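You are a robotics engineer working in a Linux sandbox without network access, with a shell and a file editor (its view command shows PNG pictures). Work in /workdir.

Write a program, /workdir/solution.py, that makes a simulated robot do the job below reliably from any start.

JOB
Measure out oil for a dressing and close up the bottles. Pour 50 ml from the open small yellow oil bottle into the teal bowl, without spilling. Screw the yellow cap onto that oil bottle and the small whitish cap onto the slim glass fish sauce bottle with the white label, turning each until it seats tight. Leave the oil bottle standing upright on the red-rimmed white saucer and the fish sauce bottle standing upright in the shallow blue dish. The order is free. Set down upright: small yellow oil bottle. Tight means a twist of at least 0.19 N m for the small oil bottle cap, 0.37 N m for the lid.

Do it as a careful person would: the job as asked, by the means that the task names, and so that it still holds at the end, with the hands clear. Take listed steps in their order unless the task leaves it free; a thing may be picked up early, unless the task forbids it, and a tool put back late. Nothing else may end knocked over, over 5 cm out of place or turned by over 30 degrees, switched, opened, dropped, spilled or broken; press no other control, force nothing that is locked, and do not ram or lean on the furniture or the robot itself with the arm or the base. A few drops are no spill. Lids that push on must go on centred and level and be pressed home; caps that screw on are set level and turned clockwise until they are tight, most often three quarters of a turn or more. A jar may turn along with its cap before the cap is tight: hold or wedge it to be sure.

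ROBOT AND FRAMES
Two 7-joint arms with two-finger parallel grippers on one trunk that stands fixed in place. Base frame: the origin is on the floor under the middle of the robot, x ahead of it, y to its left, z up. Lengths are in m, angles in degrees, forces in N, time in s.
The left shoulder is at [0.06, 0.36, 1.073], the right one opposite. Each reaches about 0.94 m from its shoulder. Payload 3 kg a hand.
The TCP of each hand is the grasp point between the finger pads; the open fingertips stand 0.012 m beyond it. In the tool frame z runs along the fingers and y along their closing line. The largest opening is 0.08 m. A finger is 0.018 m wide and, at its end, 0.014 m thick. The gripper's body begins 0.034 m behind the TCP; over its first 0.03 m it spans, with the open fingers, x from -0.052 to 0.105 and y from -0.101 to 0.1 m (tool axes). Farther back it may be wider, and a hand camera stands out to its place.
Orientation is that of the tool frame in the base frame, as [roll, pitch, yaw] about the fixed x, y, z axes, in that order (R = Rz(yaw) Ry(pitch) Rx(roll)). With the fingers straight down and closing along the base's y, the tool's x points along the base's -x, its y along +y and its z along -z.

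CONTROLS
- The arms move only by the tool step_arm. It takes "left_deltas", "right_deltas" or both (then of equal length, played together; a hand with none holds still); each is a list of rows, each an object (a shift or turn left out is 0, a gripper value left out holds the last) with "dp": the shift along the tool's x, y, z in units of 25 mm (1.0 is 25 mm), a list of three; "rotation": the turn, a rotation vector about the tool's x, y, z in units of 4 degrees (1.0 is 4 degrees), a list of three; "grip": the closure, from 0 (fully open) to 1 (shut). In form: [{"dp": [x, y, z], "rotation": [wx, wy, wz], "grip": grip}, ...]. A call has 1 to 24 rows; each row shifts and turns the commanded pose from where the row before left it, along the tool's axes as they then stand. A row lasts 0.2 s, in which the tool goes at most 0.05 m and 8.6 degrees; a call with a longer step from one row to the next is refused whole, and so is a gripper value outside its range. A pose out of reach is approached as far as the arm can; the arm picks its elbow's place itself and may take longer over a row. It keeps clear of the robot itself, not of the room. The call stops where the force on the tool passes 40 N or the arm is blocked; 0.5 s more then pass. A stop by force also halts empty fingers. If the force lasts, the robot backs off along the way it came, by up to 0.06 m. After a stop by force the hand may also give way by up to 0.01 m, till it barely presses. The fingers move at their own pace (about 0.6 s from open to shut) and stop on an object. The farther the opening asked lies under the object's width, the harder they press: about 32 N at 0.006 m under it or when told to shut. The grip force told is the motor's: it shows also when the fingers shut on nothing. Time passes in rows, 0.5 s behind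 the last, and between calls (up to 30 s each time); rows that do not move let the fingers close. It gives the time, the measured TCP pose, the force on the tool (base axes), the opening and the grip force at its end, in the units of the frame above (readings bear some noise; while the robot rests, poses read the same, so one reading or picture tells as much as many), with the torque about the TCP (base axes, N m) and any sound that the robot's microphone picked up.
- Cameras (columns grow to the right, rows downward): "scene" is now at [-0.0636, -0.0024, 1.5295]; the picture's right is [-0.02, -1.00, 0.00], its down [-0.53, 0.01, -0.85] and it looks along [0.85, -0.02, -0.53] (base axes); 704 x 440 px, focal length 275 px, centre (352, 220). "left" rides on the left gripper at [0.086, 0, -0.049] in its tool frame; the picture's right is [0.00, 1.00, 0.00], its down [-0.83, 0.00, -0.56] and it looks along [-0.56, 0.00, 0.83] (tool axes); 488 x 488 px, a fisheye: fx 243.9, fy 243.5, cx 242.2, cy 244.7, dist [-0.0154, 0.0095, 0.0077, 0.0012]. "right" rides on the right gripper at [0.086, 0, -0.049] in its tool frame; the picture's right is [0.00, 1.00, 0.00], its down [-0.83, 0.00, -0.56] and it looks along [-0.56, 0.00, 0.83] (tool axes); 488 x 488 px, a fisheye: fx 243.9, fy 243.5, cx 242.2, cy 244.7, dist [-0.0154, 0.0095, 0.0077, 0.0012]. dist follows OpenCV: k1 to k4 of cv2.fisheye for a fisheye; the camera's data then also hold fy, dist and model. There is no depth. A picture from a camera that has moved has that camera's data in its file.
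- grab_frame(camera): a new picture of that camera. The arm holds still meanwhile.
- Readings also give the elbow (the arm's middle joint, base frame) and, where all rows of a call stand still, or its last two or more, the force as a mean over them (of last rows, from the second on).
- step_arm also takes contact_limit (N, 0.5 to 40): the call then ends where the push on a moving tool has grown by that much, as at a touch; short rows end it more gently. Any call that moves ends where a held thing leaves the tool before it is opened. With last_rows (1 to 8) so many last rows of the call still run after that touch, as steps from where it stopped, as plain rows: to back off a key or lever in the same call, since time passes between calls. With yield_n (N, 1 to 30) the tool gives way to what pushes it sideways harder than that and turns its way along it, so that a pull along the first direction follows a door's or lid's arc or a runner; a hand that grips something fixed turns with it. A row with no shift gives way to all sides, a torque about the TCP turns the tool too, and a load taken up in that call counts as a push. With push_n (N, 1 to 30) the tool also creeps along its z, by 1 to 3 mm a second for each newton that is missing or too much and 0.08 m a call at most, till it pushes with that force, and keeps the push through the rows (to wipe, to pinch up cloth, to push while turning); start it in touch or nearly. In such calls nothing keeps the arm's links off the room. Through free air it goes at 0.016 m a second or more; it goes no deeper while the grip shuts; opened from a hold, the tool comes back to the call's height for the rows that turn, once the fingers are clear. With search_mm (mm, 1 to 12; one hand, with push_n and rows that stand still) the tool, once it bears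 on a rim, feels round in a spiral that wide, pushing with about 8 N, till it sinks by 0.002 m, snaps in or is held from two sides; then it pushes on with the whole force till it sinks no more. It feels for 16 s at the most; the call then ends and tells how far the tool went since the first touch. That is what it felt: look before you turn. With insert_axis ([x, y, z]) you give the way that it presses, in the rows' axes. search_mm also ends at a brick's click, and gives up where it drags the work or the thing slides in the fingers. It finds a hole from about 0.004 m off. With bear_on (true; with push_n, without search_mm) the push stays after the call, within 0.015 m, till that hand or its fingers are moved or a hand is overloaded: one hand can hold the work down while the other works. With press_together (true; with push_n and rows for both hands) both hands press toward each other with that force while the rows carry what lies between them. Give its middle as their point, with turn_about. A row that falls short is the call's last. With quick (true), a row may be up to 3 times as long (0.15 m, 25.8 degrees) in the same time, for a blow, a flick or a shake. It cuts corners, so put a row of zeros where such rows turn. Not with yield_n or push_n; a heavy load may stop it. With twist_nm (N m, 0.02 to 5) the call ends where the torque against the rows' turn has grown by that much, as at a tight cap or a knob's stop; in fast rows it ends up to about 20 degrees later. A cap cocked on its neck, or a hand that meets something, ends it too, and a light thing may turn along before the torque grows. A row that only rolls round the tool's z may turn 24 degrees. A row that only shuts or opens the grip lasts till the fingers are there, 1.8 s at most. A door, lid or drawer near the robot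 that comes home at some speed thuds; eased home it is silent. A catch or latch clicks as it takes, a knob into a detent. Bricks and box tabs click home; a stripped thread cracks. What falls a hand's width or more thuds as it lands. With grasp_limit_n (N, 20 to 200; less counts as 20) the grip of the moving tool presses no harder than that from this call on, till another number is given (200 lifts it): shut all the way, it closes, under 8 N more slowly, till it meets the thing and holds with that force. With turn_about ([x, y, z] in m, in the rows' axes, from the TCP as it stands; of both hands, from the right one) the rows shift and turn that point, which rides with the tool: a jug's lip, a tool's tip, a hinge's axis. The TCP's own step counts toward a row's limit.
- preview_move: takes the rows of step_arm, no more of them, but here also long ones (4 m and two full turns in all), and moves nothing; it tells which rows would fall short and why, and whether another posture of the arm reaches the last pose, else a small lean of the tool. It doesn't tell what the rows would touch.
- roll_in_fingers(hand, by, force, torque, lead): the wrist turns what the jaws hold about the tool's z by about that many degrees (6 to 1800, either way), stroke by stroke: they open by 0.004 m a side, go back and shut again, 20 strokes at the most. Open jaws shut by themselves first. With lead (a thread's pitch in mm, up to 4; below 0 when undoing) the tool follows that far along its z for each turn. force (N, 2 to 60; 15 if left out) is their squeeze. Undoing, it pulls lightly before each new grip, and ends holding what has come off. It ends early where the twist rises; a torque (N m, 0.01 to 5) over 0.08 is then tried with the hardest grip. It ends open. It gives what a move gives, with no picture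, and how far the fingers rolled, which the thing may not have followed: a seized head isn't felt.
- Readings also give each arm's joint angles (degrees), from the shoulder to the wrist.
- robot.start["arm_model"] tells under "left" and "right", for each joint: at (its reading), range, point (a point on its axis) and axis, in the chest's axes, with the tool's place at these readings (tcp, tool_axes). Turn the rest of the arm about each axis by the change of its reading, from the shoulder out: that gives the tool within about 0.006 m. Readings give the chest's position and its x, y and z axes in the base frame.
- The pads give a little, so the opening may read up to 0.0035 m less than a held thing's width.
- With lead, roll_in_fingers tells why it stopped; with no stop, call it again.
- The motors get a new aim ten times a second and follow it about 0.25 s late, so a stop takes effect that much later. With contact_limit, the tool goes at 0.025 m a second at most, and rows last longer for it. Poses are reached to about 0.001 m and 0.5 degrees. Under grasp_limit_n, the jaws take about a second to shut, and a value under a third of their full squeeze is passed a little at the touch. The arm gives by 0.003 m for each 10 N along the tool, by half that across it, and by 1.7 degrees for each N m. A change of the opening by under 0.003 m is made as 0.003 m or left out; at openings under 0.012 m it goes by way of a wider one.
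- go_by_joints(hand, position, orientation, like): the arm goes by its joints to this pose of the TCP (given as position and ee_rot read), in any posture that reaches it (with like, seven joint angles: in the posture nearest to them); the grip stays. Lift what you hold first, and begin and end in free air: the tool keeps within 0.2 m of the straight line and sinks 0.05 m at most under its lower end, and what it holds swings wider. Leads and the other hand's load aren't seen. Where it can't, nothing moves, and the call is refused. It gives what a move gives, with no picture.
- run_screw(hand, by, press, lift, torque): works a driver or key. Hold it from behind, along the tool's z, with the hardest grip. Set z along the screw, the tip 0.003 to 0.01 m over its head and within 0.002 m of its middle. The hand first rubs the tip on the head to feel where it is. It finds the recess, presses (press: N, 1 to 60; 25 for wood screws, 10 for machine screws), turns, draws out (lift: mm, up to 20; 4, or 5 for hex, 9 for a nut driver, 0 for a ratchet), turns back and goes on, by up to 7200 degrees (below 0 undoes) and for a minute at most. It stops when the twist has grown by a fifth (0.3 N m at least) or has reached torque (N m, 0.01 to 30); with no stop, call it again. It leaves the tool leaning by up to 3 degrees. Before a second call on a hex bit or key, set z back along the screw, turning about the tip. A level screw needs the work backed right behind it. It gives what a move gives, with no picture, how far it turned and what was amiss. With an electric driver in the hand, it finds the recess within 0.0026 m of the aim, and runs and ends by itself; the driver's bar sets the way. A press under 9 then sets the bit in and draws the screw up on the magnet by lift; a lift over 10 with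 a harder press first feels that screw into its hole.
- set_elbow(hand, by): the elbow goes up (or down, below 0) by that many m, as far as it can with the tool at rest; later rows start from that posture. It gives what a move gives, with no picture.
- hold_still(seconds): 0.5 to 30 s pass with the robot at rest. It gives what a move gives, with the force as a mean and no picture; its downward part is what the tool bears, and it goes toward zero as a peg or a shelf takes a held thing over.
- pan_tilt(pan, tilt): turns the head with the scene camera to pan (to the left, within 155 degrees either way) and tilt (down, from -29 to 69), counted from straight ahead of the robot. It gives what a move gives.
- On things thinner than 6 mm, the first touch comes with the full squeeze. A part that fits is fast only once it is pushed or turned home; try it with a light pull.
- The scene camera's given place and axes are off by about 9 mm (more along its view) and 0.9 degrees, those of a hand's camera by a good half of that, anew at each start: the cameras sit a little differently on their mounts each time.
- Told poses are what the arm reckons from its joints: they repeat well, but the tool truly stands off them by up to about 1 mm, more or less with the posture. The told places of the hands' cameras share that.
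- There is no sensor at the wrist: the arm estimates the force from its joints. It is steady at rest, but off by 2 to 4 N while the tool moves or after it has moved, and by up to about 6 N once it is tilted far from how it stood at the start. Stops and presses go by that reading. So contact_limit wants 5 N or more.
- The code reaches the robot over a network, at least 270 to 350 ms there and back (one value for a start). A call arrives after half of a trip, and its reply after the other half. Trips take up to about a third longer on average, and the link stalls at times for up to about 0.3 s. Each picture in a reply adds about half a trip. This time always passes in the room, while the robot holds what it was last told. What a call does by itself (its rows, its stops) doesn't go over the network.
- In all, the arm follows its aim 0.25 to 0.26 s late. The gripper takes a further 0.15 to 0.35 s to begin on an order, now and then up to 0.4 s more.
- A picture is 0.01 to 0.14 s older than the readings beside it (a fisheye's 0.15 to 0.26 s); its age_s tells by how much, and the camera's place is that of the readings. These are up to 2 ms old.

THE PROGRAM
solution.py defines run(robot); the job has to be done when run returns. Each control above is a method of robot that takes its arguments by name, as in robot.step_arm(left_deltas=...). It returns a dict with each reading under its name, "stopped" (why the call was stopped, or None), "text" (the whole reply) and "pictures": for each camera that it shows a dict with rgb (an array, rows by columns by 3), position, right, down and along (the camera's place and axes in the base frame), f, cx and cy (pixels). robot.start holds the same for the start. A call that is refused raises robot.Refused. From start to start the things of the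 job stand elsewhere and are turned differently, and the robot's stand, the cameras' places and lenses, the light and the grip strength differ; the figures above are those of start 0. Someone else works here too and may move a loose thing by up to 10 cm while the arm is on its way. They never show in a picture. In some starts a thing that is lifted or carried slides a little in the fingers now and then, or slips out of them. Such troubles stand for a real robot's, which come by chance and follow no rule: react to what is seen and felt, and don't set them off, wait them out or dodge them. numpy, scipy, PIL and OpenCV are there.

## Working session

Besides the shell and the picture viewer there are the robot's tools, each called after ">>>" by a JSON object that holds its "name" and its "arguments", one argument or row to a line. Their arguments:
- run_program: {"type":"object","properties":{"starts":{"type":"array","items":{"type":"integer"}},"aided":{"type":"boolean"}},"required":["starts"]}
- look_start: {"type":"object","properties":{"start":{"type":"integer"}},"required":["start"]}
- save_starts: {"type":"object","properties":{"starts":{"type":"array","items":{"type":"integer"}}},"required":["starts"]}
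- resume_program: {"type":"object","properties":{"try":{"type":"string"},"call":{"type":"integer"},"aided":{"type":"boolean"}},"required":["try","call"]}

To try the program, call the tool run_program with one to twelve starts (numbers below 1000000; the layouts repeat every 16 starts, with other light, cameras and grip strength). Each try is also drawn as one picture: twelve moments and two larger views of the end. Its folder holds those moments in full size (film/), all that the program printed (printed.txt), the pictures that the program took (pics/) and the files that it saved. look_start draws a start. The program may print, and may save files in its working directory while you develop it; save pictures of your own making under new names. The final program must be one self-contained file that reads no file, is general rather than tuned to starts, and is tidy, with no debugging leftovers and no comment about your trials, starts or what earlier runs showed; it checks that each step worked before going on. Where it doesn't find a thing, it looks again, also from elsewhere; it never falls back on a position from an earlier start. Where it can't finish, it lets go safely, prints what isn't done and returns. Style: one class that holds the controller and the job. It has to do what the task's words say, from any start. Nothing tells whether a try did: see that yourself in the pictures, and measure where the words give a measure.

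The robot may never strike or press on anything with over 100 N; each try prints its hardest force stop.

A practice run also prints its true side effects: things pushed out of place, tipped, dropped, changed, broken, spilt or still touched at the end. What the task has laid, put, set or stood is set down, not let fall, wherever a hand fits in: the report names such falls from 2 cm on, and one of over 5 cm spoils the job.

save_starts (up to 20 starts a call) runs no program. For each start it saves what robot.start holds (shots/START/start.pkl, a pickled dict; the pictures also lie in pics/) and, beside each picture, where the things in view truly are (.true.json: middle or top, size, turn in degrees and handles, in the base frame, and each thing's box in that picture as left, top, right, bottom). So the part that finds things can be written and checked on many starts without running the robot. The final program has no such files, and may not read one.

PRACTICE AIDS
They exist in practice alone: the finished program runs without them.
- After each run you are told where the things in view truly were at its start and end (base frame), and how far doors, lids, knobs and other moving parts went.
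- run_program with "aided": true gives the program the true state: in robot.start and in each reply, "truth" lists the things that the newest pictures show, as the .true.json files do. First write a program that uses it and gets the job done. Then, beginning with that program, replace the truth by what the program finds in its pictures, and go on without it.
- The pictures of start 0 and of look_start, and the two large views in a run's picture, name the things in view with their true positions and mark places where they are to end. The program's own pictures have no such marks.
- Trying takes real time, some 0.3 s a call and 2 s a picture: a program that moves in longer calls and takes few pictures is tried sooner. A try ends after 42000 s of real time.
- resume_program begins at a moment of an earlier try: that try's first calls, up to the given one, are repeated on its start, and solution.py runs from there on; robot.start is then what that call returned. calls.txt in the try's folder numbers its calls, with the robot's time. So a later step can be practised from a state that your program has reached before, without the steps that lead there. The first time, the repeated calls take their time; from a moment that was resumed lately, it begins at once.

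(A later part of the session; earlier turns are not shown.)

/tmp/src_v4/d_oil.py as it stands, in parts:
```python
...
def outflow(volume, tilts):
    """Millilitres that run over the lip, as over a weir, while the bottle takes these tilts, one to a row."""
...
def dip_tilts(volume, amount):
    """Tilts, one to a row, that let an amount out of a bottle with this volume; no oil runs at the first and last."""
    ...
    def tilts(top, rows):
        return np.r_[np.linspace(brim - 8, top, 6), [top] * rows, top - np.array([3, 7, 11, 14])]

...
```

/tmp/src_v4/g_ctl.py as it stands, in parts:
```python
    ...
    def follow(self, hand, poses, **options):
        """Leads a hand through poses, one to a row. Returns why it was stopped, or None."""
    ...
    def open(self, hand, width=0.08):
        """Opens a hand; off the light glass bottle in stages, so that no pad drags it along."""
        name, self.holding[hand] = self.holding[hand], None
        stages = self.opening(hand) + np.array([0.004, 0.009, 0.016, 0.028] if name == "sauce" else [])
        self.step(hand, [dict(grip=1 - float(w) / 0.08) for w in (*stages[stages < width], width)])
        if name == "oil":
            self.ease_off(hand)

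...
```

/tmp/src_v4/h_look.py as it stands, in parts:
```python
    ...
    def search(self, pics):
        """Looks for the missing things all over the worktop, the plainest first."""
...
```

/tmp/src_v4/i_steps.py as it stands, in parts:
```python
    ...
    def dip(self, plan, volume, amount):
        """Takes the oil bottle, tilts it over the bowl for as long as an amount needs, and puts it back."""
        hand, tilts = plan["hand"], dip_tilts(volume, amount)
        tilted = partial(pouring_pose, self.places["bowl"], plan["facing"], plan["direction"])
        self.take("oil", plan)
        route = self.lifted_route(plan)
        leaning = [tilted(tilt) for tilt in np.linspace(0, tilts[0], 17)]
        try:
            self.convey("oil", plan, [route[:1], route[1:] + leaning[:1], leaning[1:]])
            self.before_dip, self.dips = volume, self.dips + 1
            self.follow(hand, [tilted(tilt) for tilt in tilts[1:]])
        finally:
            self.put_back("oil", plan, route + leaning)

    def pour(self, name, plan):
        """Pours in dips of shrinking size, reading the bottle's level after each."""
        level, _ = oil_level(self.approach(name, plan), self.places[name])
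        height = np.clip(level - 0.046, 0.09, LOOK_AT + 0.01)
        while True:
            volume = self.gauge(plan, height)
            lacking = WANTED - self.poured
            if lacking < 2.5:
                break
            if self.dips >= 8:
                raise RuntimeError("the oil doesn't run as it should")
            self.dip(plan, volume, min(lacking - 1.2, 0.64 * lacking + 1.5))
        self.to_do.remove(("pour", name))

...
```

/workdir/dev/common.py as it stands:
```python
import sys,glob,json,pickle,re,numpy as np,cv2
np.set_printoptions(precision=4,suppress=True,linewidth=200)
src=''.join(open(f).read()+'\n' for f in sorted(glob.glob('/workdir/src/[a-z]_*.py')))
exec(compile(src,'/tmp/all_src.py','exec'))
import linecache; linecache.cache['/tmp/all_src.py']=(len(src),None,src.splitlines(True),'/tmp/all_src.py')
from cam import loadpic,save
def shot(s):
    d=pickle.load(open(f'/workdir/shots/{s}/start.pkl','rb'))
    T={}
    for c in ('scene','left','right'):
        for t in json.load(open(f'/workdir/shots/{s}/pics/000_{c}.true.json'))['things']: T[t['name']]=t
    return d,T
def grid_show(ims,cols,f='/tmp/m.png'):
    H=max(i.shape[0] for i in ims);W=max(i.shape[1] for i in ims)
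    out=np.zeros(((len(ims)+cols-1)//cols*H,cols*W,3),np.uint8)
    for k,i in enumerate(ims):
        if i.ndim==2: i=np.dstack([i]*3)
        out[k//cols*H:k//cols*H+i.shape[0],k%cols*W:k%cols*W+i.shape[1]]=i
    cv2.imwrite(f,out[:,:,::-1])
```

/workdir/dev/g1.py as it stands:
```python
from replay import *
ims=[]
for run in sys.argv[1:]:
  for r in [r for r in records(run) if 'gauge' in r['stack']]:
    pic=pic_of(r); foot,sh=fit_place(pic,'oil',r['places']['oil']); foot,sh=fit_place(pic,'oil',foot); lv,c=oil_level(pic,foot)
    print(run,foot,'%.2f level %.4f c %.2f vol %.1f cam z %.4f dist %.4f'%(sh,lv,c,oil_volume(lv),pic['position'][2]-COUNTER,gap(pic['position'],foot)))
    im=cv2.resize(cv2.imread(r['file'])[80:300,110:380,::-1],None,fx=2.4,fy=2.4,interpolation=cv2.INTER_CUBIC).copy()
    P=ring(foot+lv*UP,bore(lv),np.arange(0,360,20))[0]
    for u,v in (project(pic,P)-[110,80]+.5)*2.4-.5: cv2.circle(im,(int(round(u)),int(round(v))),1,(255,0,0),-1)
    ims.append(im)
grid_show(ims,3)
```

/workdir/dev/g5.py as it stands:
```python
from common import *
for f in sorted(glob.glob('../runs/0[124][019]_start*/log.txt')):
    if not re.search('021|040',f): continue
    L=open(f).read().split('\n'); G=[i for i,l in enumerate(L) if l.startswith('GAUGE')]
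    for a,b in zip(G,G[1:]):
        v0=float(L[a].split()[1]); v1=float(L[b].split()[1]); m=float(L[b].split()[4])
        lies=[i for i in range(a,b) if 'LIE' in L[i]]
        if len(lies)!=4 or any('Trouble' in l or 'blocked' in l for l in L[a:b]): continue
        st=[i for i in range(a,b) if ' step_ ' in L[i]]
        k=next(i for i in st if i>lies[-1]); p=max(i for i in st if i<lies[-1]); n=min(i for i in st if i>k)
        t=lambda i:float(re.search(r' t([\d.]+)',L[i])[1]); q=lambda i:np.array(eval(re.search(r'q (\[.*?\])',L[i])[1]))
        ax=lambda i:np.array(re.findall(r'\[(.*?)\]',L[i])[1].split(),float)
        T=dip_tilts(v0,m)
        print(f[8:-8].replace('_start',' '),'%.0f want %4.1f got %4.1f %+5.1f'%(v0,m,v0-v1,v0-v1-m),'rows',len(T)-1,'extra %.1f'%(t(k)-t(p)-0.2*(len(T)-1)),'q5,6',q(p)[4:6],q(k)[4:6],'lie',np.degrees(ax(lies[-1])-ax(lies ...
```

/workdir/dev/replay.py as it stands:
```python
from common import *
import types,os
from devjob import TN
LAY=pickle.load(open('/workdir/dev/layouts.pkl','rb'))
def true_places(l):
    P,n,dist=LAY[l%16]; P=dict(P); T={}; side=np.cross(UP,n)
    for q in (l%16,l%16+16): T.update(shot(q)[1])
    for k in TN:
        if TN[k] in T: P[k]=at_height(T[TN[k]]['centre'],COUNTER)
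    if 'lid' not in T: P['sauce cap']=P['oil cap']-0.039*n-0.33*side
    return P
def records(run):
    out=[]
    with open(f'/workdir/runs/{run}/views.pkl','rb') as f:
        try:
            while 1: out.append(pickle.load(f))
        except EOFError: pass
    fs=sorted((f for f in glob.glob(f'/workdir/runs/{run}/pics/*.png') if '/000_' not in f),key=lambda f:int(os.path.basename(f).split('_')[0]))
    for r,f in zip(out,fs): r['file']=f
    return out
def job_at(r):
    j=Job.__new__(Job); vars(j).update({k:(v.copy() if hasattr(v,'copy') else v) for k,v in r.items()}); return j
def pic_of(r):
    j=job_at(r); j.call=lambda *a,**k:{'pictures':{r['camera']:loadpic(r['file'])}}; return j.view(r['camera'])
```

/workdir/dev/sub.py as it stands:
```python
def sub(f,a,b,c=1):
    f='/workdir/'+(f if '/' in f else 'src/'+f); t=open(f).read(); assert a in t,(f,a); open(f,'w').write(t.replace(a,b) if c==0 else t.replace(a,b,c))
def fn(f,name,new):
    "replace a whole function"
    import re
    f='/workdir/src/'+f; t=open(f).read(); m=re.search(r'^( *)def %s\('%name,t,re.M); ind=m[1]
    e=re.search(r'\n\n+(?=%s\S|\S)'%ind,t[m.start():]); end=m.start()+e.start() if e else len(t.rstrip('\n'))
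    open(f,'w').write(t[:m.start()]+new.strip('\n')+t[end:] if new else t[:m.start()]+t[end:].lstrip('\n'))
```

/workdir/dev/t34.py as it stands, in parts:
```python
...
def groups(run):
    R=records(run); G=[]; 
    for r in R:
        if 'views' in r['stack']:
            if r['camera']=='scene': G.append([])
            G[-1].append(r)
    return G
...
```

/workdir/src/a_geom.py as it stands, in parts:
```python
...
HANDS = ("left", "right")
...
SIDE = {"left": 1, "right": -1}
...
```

View /tmp/m.png

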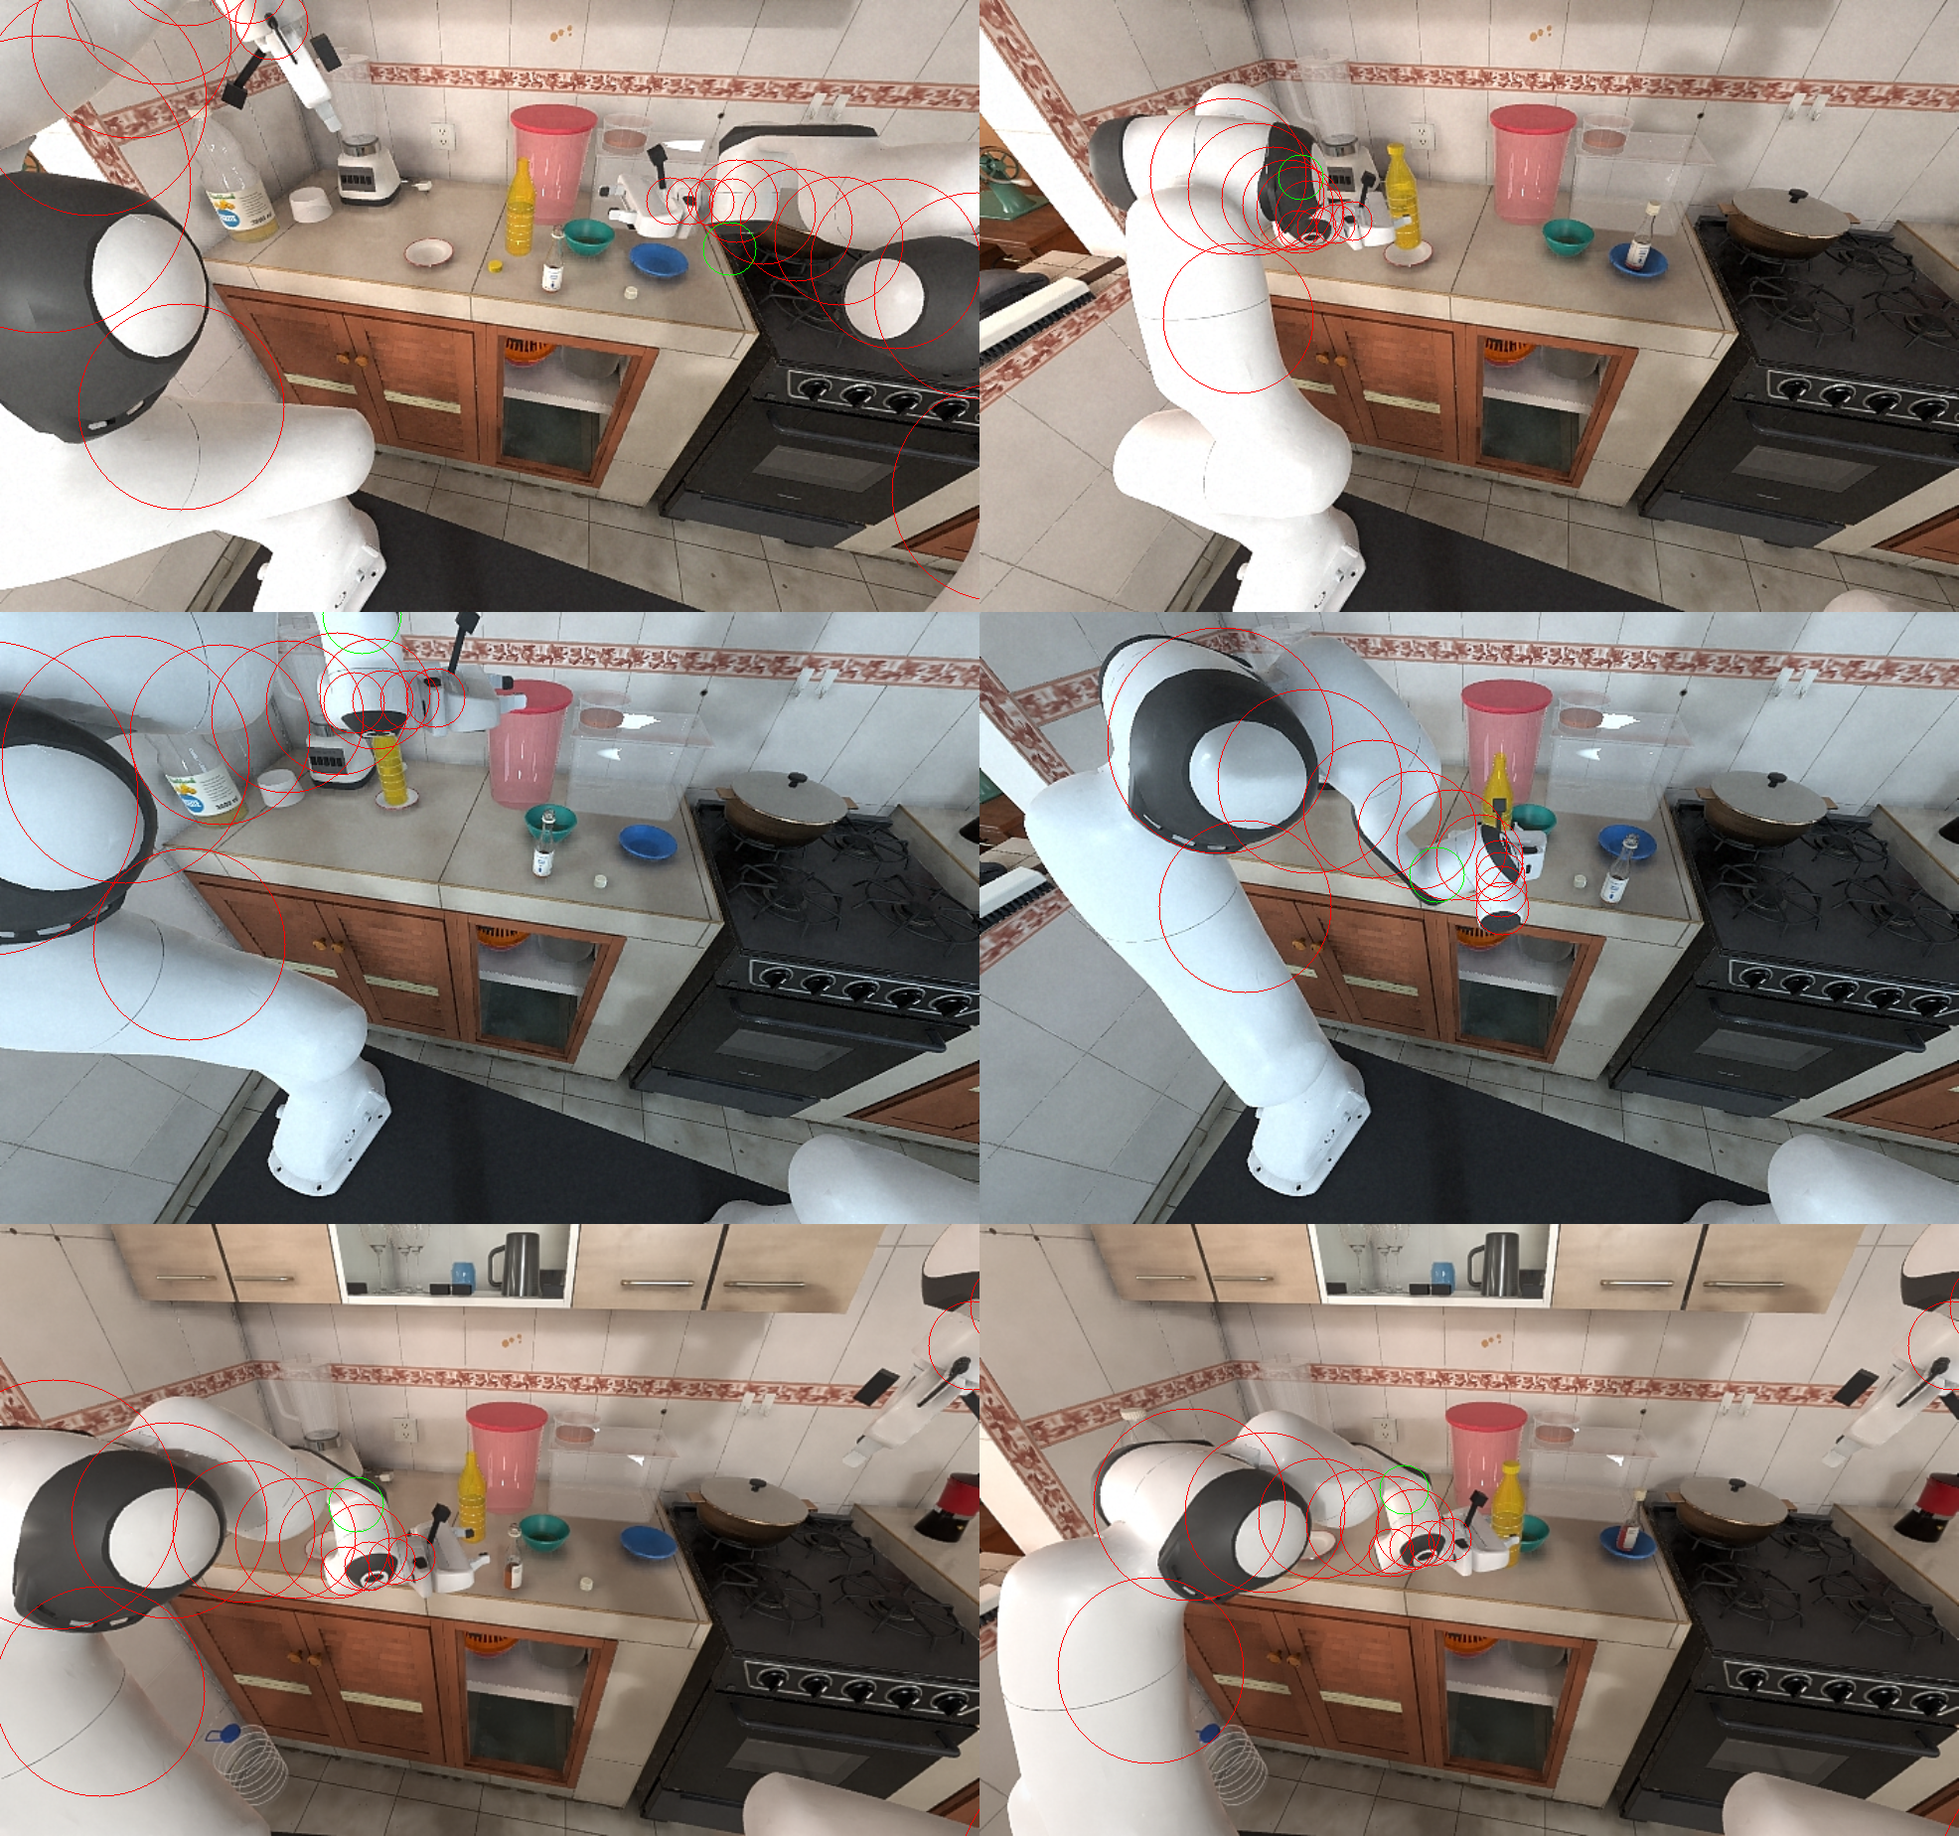

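```bash
cd /workdir/dev; python - <<'E'
from sub import *
sub('dev/replay.py',"    for r,f in zip(out,fs): r['file']=f","    for r,f in zip(out,fs):\n        r['file']=f\n        for h in HANDS: r['arms'][h]['side']=SIDE[h]")
E
python g1.py 040_start318 040_start315
```

```text
040_start318 [0.5672 0.1717 0.92  ] 0.82 level 0.1312 c 0.19 vol 460.0 cam z 0.1761 dist 0.0922
040_start318 [0.5689 0.173  0.92  ] 0.80 level 0.1215 c 0.12 vol 425.4 cam z 0.1758 dist 0.0946
040_start318 [0.5692 0.1721 0.92  ] 0.76 level 0.1156 c 0.12 vol 404.4 cam z 0.1761 dist 0.0916
040_start315 [0.4892 0.6253 0.92  ] 0.89 level 0.1655 c 0.14 vol 582.3 cam z 0.2030 dist 0.0965
040_start315 [0.4891 0.6264 0.92  ] 0.86 level 0.1555 c 0.13 vol 546.7 cam z 0.2035 dist 0.0975
040_start315 [0.4887 0.6283 0.92  ] 0.90 level 0.1507 c 0.17 vol 529.3 cam z 0.2030 dist 0.0979
```

View /tmp/m.png

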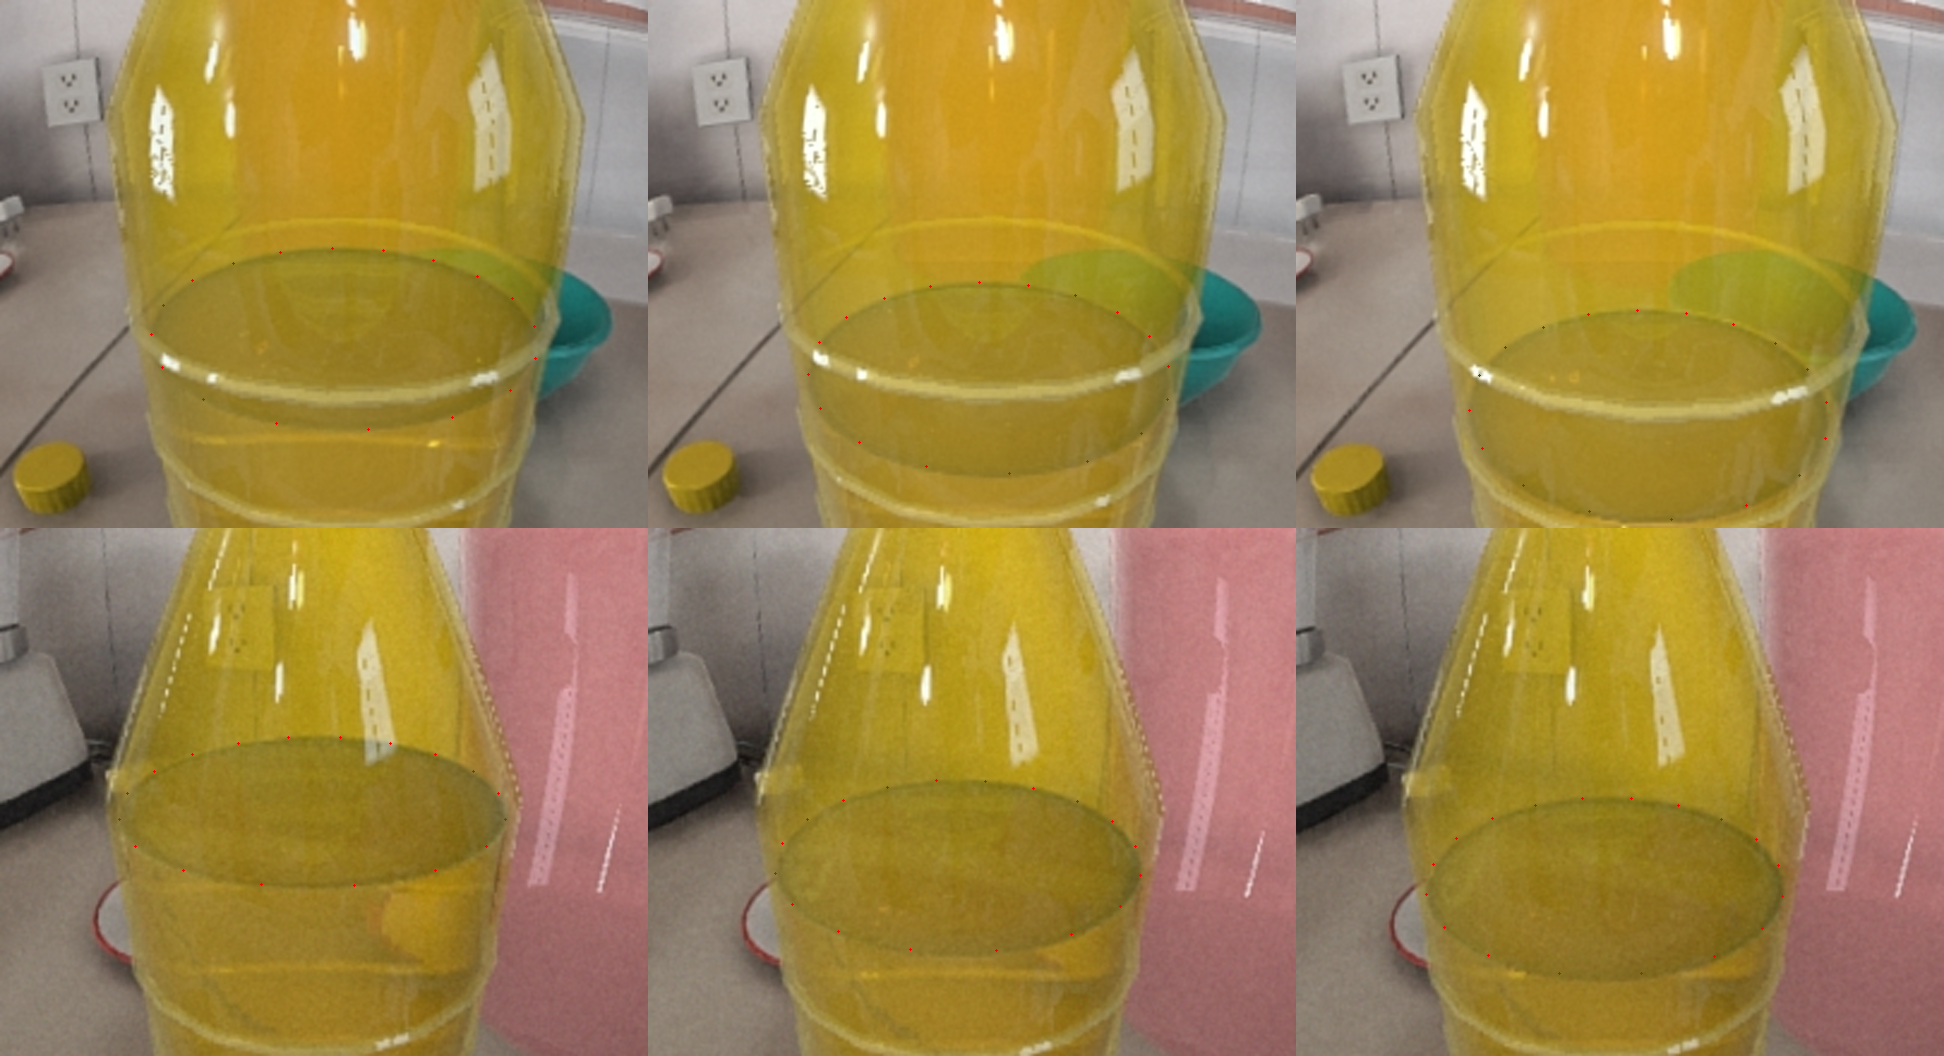

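```bash
cd /workdir/dev; awk '/GAUGE/{n++} n==1||n==2' ../runs/040_start318/log.txt | grep -v -E "pic|TRACK" | cut -c1-140; python g5.py > /tmp/dips.txt; cat > g6.py <<'E'
from common import *
D=[[float(x) for x in re.search(r' (\d+) want +([\d.]+) got +([\d.]+)',l).groups()] for l in open('/tmp/dips.txt')]
offs=np.linspace(-3,3,25); O=[]
for v,m,g in D:
    T=dip_tilts(v,m); O.append(np.interp(g,[outflow(v,T+o) for o in offs],offs))
O=np.array(O); print(np.sort(O).round(1))
am=np.array([1,2,3,4.5,6,8,10,13,16,20,25,30,35,40]); tab={v:np.array([[outflow(v,dip_tilts(v,a)+o) for o in offs[::3]] for a in am]) for v in (450,580)}
from scipy.interpolate import RegularGridInterpolator as G
F=[G((am,offs[::3]),t,bounds_error=False,fill_value=None) for t in tab.values()]
rng=np.random.default_rng(0)
for nm,pol,stop in [('old',lambda l:min(l-1.2,.64*l+1.5),2.5),('b',lambda l:min(l-1.2,.6*l),2.5),('c',lambda l:min(l-1.2,.55*l+1),2.5),('d',lambda l:min(l-1.2,.6*l+.5),3),('e',lambda l:max(.55*l+.5,.72*l-2.5),3),('f',lambda l:.65*l,3),('g',lambda l:.62*l,3)]:
    R=[]
    for k in range(1500):
        l=50;n=0
        while l>=stop: l-=F[k%2]([pol(l),rng.choice(O)])[0]; n+=1
        R.append((50-l,n))
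    R=np.array(R); print(nm,'dips %.2f'%R[:,1].mean(),np.quantile(R[:,0],[0,.5,.95,.99,1]).round(1),'>55: %.3f'%(R[:,0]>55).mean())
E
python g6.py
```

```text
GAUGE 460.0 poured 0.0 0
27 step_ l t31.2 w5 [0.5191, 0.1567, 1.0092] F [0.5, -3.4, -0.3] Tz 0.27 0.19 g 0.0799 0.0 q [39, 1, 4, 151, -116, 76, -25]   
  FIT oil [0.5674 0.1717] 0.81
  FIT oil [0.5674 0.1717] 0.80
29 step_ l t33.3 w8 [0.5647, 0.1709, 1.0099] F [1.3, -2.2, -0.5] Tz 0.21 0.13 g 0.0799 0.1 q [36, 4, 1, 146, -122, 73, -25]   
30 step_ l t36.1 w16 [0.5644, 0.1709, 1.0102] F [1.5, -1.3, 0.2] Tz 0.19 0.12 g 0.0626 22.3 q [36, 4, 1, 146, -122, 73, -25] {'grasp_limit_n
  LIE [79.6  0.4  5.2] [ 1.    -0.009 -0.004] 0.86
32 step_ l t37.8 w9 [0.5642, 0.1709, 1.0497] F [1.2, -1.0, -5.5] Tz 0.08 0.22 g 0.0626 21.5 q [35, -2, 1, 146, -121, 70, -30]   
  LIE [79.6  0.4  5.2] [ 1.    -0.007 -0.   ] 0.90
36 step_ l t41.2 w8 [0.6038, 0.191, 1.0387] F [0.9, -1.1, -4.5] Tz 0.04 0.22 g 0.0626 21.3 q [32, 3, -2, 142, -127, 67, -27]   
  LIE [79.8  0.4  5.3] [ 1.    -0.005  0.001] 0.94
40 step_ l t46.9 w27 [0.6058, 0.1914, 1.0098] F [-1.2, -0.7, -4.4] Tz 0.03 0.2 g 0.0626 21.5 q [28, 6, -3, 125, -50, 51, -134]   
  LIE [79.8  0.5  5.1] [ 1.    -0.004 -0.002] 0.78
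44 step_ l t52.8 w213 [0.6049, 0.1901, 1.0099] F [0.2, 0.8, -4.5] Tz -0.08 0.17 g 0.0626 21.5 q [28, 6, -3, 125, -50, 50, -132]   
45 step_ l t57.8 w32 [0.5647, 0.1717, 1.051] F [0.6, -3.0, -4.6] Tz 0.27 0.12 g 0.0626 21.3 q [32, -2, 3, 147, -122, 70, -30]   
46 step_ l t58.8 w5 [0.5642, 0.1701, 1.0464] F [0.6, -1.7, -4.4] Tz 0.15 0.07 g 0.0626 20.9 q [33, -1, 3, 146, -121, 70, -29]   
47 step_ l t63.8 w24 [0.5649, 0.1708, 1.0103] F [-0.3, -2.5, -4.4] Tz 0.17 0.04 g 0.0626 21.4 q [33, 4, 4, 146, -122, 73, -25] {'contact_lim
48 step_ l t65.2 w7 [0.5649, 0.1707, 1.0105] F [-0.4, -2.4, -0.7] Tz 0.17 0.05 g 0.0797 0.0 q [33, 4, 4, 146, -122, 73, -25]   
49 step_ l t66.8 w6 [0.565, 0.1702, 1.0025] F [-0.7, -3.6, -0.8] Tz 0.28 0.05 g 0.0797 0.0 q [33, 6, 4, 146, -122, 74, -24]   
50 step_ l t68.4 w5 [0.5199, 0.1569, 1.0097] F [0.1, -1.8, 0.6] Tz 0.06 0.24 g 0.0797 0.1 q [36, 1, 7, 151, -116, 77, -25]   
51 step_ l t69.3 w3 [0.5237, 0.158, 1.0104] F [-1.0, -2.5, 0.4] Tz 0.09 0.26 g 0.0797 0.0 q [35, 1, 7, 151, -118, 76, -25]   
  FIT oil [0.5689 0.173 ] 0.80
  FIT oil [0.5689 0.173 ] 0.80
  LEVEL 0.1215 0.12
GAUGE 425.4 poured 34.6 33.5
53 step_ l t70.9 w4 [0.5215, 0.1572, 1.0102] F [-0.8, -2.3, -0.4] Tz 0.13 0.16 g 0.0797 0.0 q [35, 1, 7, 151, -117, 76, -25]   
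  FIT oil [0.5689 0.173 ] 0.81
  FIT oil [0.5689 0.173 ] 0.82
55 step_ l t73.0 w6 [0.5665, 0.1732, 1.0098] F [-1.3, -2.5, -0.3] Tz 0.27 0.2 g 0.0797 0.1 q [32, 4, 4, 146, -123, 73, -25]   
56 step_ l t75.9 w11 [0.5664, 0.1734, 1.0101] F [-1.2, -2.2, -0.5] Tz 0.25 0.21 g 0.0621 21.4 q [32, 4, 4, 146, -123, 73, -25] {'grasp_limit
  LIE [78.9  0.4  3.4] [ 1.    -0.018  0.001] 0.80
58 step_ l t77.6 w6 [0.5661, 0.1723, 1.0489] F [0.9, -0.9, -5.2] Tz 0.08 0.1 g 0.0621 22.0 q [32, -2, 4, 146, -121, 70, -29]   
  LIE [78.8  0.4  3.3] [ 1.    -0.015 -0.002] 0.91
62 step_ l t81.0 w9 [0.6033, 0.1914, 1.0394] F [1.4, -2.4, -4.2] Tz 0.15 0.19 g 0.0621 21.6 q [29, 3, 1, 142, -127, 67, -27]   
  LIE [78.8  0.4  3.3] [ 1.    -0.012  0.001] 0.91
66 step_ l t86.6 w29 [0.6052, 0.191, 1.0077] F [0.2, 0.7, -3.1] Tz 0.04 0.15 g 0.0621 22.1 q [26, 6, 0, 124, -50, 52, -134]   
  LIE [78.6  0.7  3.4] [ 1.    -0.001  0.005] 0.78
70 step_ l t91.2 w158 [0.6062, 0.1909, 1.0101] F [0.2, -2.0, -2.4] Tz 0.11 0.3 g 0.0621 22.4 q [25, 6, 0, 125, -50, 51, -134]   
71 step_ l t96.2 w27 [0.5668, 0.1734, 1.05] F [1.1, -1.8, -5.0] Tz 0.09 0.19 g 0.0621 21.9 q [29, -2, 6, 146, -122, 69, -30]   
72 step_ l t97.2 w4 [0.5651, 0.1724, 1.0457] F [-0.2, -2.0, -5.4] Tz 0.25 0.21 g 0.0621 21.0 q [30, -1, 6, 147, -122, 70, -28]   
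73 step_ l t102.3 w21 [0.5668, 0.1717, 1.0105] F [-0.6, -2.6, -4.4] Tz 0.12 0.22 g 0.0621 22.2 q [30, 4, 6, 146, -123, 74, -24] {'contact_li
74 step_ l t103.5 w6 [0.5656, 0.1712, 1.0107] F [-1.0, -1.8, -0.7] Tz -0.01 0.21 g 0.0799 0.0 q [30, 4, 6, 146, -123, 74, -24]   
75 step_ l t105.1 w6 [0.5657, 0.1716, 1.0026] F [-0.7, -2.1, -1.3] Tz 0.13 0.24 g 0.0799 0.1 q [30, 6, 6, 146, -123, 74, -24]   
76 step_ l t106.7 w5 [0.5213, 0.1581, 1.0103] F [0.3, -3.3, -1.2] Tz 0.32 0.19 g 0.0799 0.0 q [33, 0, 10, 151, -117, 76, -25]   
77 step_ l t107.7 w3 [0.5264, 0.1596, 1.0103] F [-0.9, -3.1, -1.5] Tz 0.17 0.16 g 0.0799 0.0 q [32, 1, 9, 150, -118, 76, -25]   
  FIT oil [0.5692 0.1721] 0.76
  FIT oil [0.5692 0.1721] 0.76
  LEVEL 0.1156 0.12
[-0.5 -0.4 -0.4 -0.3 -0.3 -0.2 -0.1 -0.1 -0.1 -0.  -0.  -0.   0.   0.   0.   0.   0.   0.1  0.1  0.1  0.1  0.1  0.1  0.1  0.1  0.1  0.1  0.1  0.1  0.1  0.2  0.2  0.2  0.2  0.2  0.2  0.2  0.2  0.3
  0.4  0.4  0.4  0.5  0.5  0.5  0.5  0.6  0.9  1.1]
old dips 2.53 [47.5 49.1 52.8 55.5 56.2] >55: 0.015
b dips 3.23 [47.5 48.8 51.5 53.2 53.4] >55: 0.000
c dips 3.13 [47.5 49.  51.6 54.  54.6] >55: 0.000
d dips 2.88 [47.  48.7 51.5 53.6 54.2] >55: 0.000
e dips 2.81 [47.  48.5 51.7 53.5 53.8] >55: 0.000
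f dips 2.75 [47.  48.6 52.2 53.6 54. ] >55: 0.000
g dips 2.91 [47.  48.4 51.3 53.4 53.6] >55: 0.000
```

```bash
cd /workdir/dev; cat > x.py <<'E'
from sub import *
sub('i_steps.py','min(lacking - 1.2, 0.64 * lacking + 1.5)','0.6 * lacking + 0.2')
sub('i_steps.py','self.dips >= 8','self.dips >= 10')
sub('i_steps.py','''            self.follow(hand, [tilted(tilt) for tilt in tilts[1:]])
''','''            stopped = self.follow(hand, [tilted(tilt) for tilt in tilts[1:]])
            if stopped:
                raise RuntimeError(f"the pouring was stopped: {stopped}")
''')
E
python x.py; ./sum.sh 040 310 311 312 313 314 316 317 319 320 321; grep -E "LEVEL|Trouble|STEP pour" ../runs/040_start317/log.txt | head -14| cut -c1-200; python g1.py 040_start317
```

```text
== 310:   cap sauce  r t8 r0.85 R223 R26! R67 R10! R3!
 carry sauce dish r t139 r1.6
 pour oil  l t220 r0.94 G0.0 G30.9 T:the oil bottle slid in the fingers.
 pour oil  l t308 r0.94 G30.9 T:the oil bottle slipped out of the left hand.
 pour oil  l t369 r0.9 G30.9 G44.4 G47.7
 carry oil  r t475 r0.89
 cap oil  l t538 r1.1 R222 R31! R3!
 carry oil saucer l t649 r0.77 T:the oil bottle slid in the fingers.
 carry oil saucer l t719 r0.77 END t802 w4220 
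== 311:   pour oil  l t9 r1.19 G0.0 G37.4 G48.5
 cap oil  l t122 r0.88 R228 R34! R8!
 carry oil saucer l t236 r0.77
 carry sauce  r t324 r1.1
 cap sauce  r t386 r1.1 R222 R49! R3!
 carry sauce dish r t503 r1.3 END t584 w3779 
== 312:   pour oil  l t9 r1.41 G0.0 G35.9 G49.2
 carry oil  l t121 r0.64
 cap oil  l t187 r0.63 R227 R31! R5!
 carry oil saucer l t301 r0.77
 carry sauce  l t390 r1.1
 cap sauce  r t453 r1.08 R224 R32! R4!
 carry sauce dish r t565 r1.38 END t645 w3703 
== 313:   pour oil  l t8 r0.95 G0.0 G34.8 G46.7 G49.9
 carry sauce  l t159 r1.1
 cap sauce  r t223 r1.1 R226 R29! R3!
 carry sauce dish r t338 r1.17
 carry oil  l t424 r1.1
 cap oil  l t482 r1.07 R222 R35! R2!
 carry oil saucer l t593 r0.77 END t676 w3872 
== 314:   pour oil  l t8 r0.77 G0.0 G34.0 G47.7
 carry sauce  l t123 r0.82
 carry oil  l t198 r0.82
 cap oil  l t259 r0.82 R229 R36! R2!
 carry sauce  l t373 r0.77
 carry oil saucer l t433 r0.77
 shift_cap sauce cap  l t541 r0.81
 carry sauce  l t601 r0.81
 cap sauce  l t661 r0.8 R228 R39! R5!
 carry sauce dish l t782 r1.54 REFUSED go_by_joints was refused: it found no way there; nothing moved END t863 w8056 
== 316:   pour oil  l t9 r1.1 G0.0 G41.4 G48.6
 carry oil  l t132 r0.69
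 cap oil  l t198 r0.67 R228 R25! R10!
 carry oil saucer l t319 r0.77
 carry sauce  l t410 r1.1
 cap sauce  r t471 r1.1 R222 R32! R10!
 carry sauce dish r t590 r1.6 END t676 w3831 
== 317:   pour oil  l t9 r0.9 T:the oils level cant be read.
 pour oil  l t42 r0.9 T:the oils level cant be read.
 pour oil  l t71 r0.93 G0.0 G36.7 G47.2 G49.5
 shift_cap oil cap  l t219 r0.96
 carry oil  l t271 r0.97 T:the oil bottle slid in the fingers.
 carry oil  l t318 r0.9
 cap oil  l t375 r1.05 R224 R36! R6!
 carry oil saucer l t485 r0.77
 carry sauce  r t563 r0.46
 shift_cap sauce cap  r t648 r0.46
 cap sauce  r t714 r1.05 R222 R30! R10!
 carry sauce dish r t828 r1.44 END t913 w5046 
== 319:   pour oil  l t8 r0.84 G0.0 G0.9 G0.4 G0.9 G1.1 G0.8 G37.5 G46.7 G48.9
 carry sauce  r t354 r0.8
 cap sauce  r t413 r0.8 R222 R31! R2!
 carry sauce dish r t527 r1.6
 carry oil  l t607 r1.1
 cap oil  l t706 r1.08 R224 R25! R8!
 carry oil saucer l t817 r0.77 END t899 w7337 
== 320:   pour oil  l t8 r1.31 G0.0 G32.2 G45.9 G50.4
 carry oil  l t158 r1.1
 cap oil  l t218 r1.1 R223 R28! R7!
 carry oil saucer l t330 r0.77
 carry sauce  r t413 r0.8
 cap sauce  r t479 r0.8 R222 R32! R5!
 carry sauce dish r t589 r1.6 END t667 w4374 
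== 321:   pour oil  l t8 r1.35 G0.0 G36.5 G49.6
 cap sauce  r t118 r0.83 R226 R41! R19!
 carry sauce dish r t230 r1.6
 carry oil  l t309 r1.1
 cap oil  l t364 r1.1 R223 R27! R6!
 carry oil saucer l t474 r0.77 END t552 w3065 
STEP pour oil  l t9 w64 plan 1s {'rating': 0.9, 'hand': 'left', 'heading': -73.15, 'height': 0.09, 'facing': -83.15, 'direction': -118.15, 'cost': 0.05, 'name': 'oil'}
  LEVEL 0.1469 0.13
  LEVEL 0.1459 0.02
Trouble: the oil's level can't be read.
STEP pour oil  l t42 w225 plan 1s {'rating': 0.9, 'hand': 'left', 'heading': -73.15, 'height': 0.09, 'facing': -83.15, 'direction': -118.15, 'cost': 0.05, 'name': 'oil'}
  LEVEL 0.1467 0.13
  LEVEL 0.1461 0.03
Trouble: the oil's level can't be read.
STEP pour oil  l t71 w316 plan 1s {'rating': 0.93, 'hand': 'left', 'heading': -53.15, 'height': 0.09, 'facing': -83.15, 'direction': -118.15, 'cost': 0.1, 'name': 'oil'}
  LEVEL 0.1468 0.15
  LEVEL 0.1463 0.19
  LEVEL 0.1360 0.22
  LEVEL 0.1331 0.19
  LEVEL 0.1325 0.20
040_start317 [0.7836 0.0504 0.92  ] 0.73 level 0.1459 c 0.02 vol 512.3 cam z 0.1835 dist 0.0930
040_start317 [0.7832 0.0502 0.92  ] 0.70 level 0.1461 c 0.03 vol 513.2 cam z 0.1821 dist 0.0931
040_start317 [0.7837 0.0504 0.92  ] 0.77 level 0.1463 c 0.19 vol 514.0 cam z 0.1825 dist 0.0919
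040_start317 [0.7834 0.0493 0.92  ] 0.73 level 0.1360 c 0.22 vol 477.2 cam z 0.1829 dist 0.0926
040_start317 [0.7829 0.0494 0.92  ] 0.75 level 0.1331 c 0.19 vol 466.7 cam z 0.1836 dist 0.0912
040_start317 [0.7827 0.0492 0.92  ] 0.76 level 0.1325 c 0.20 vol 464.5 cam z 0.1829 dist 0.0926
```

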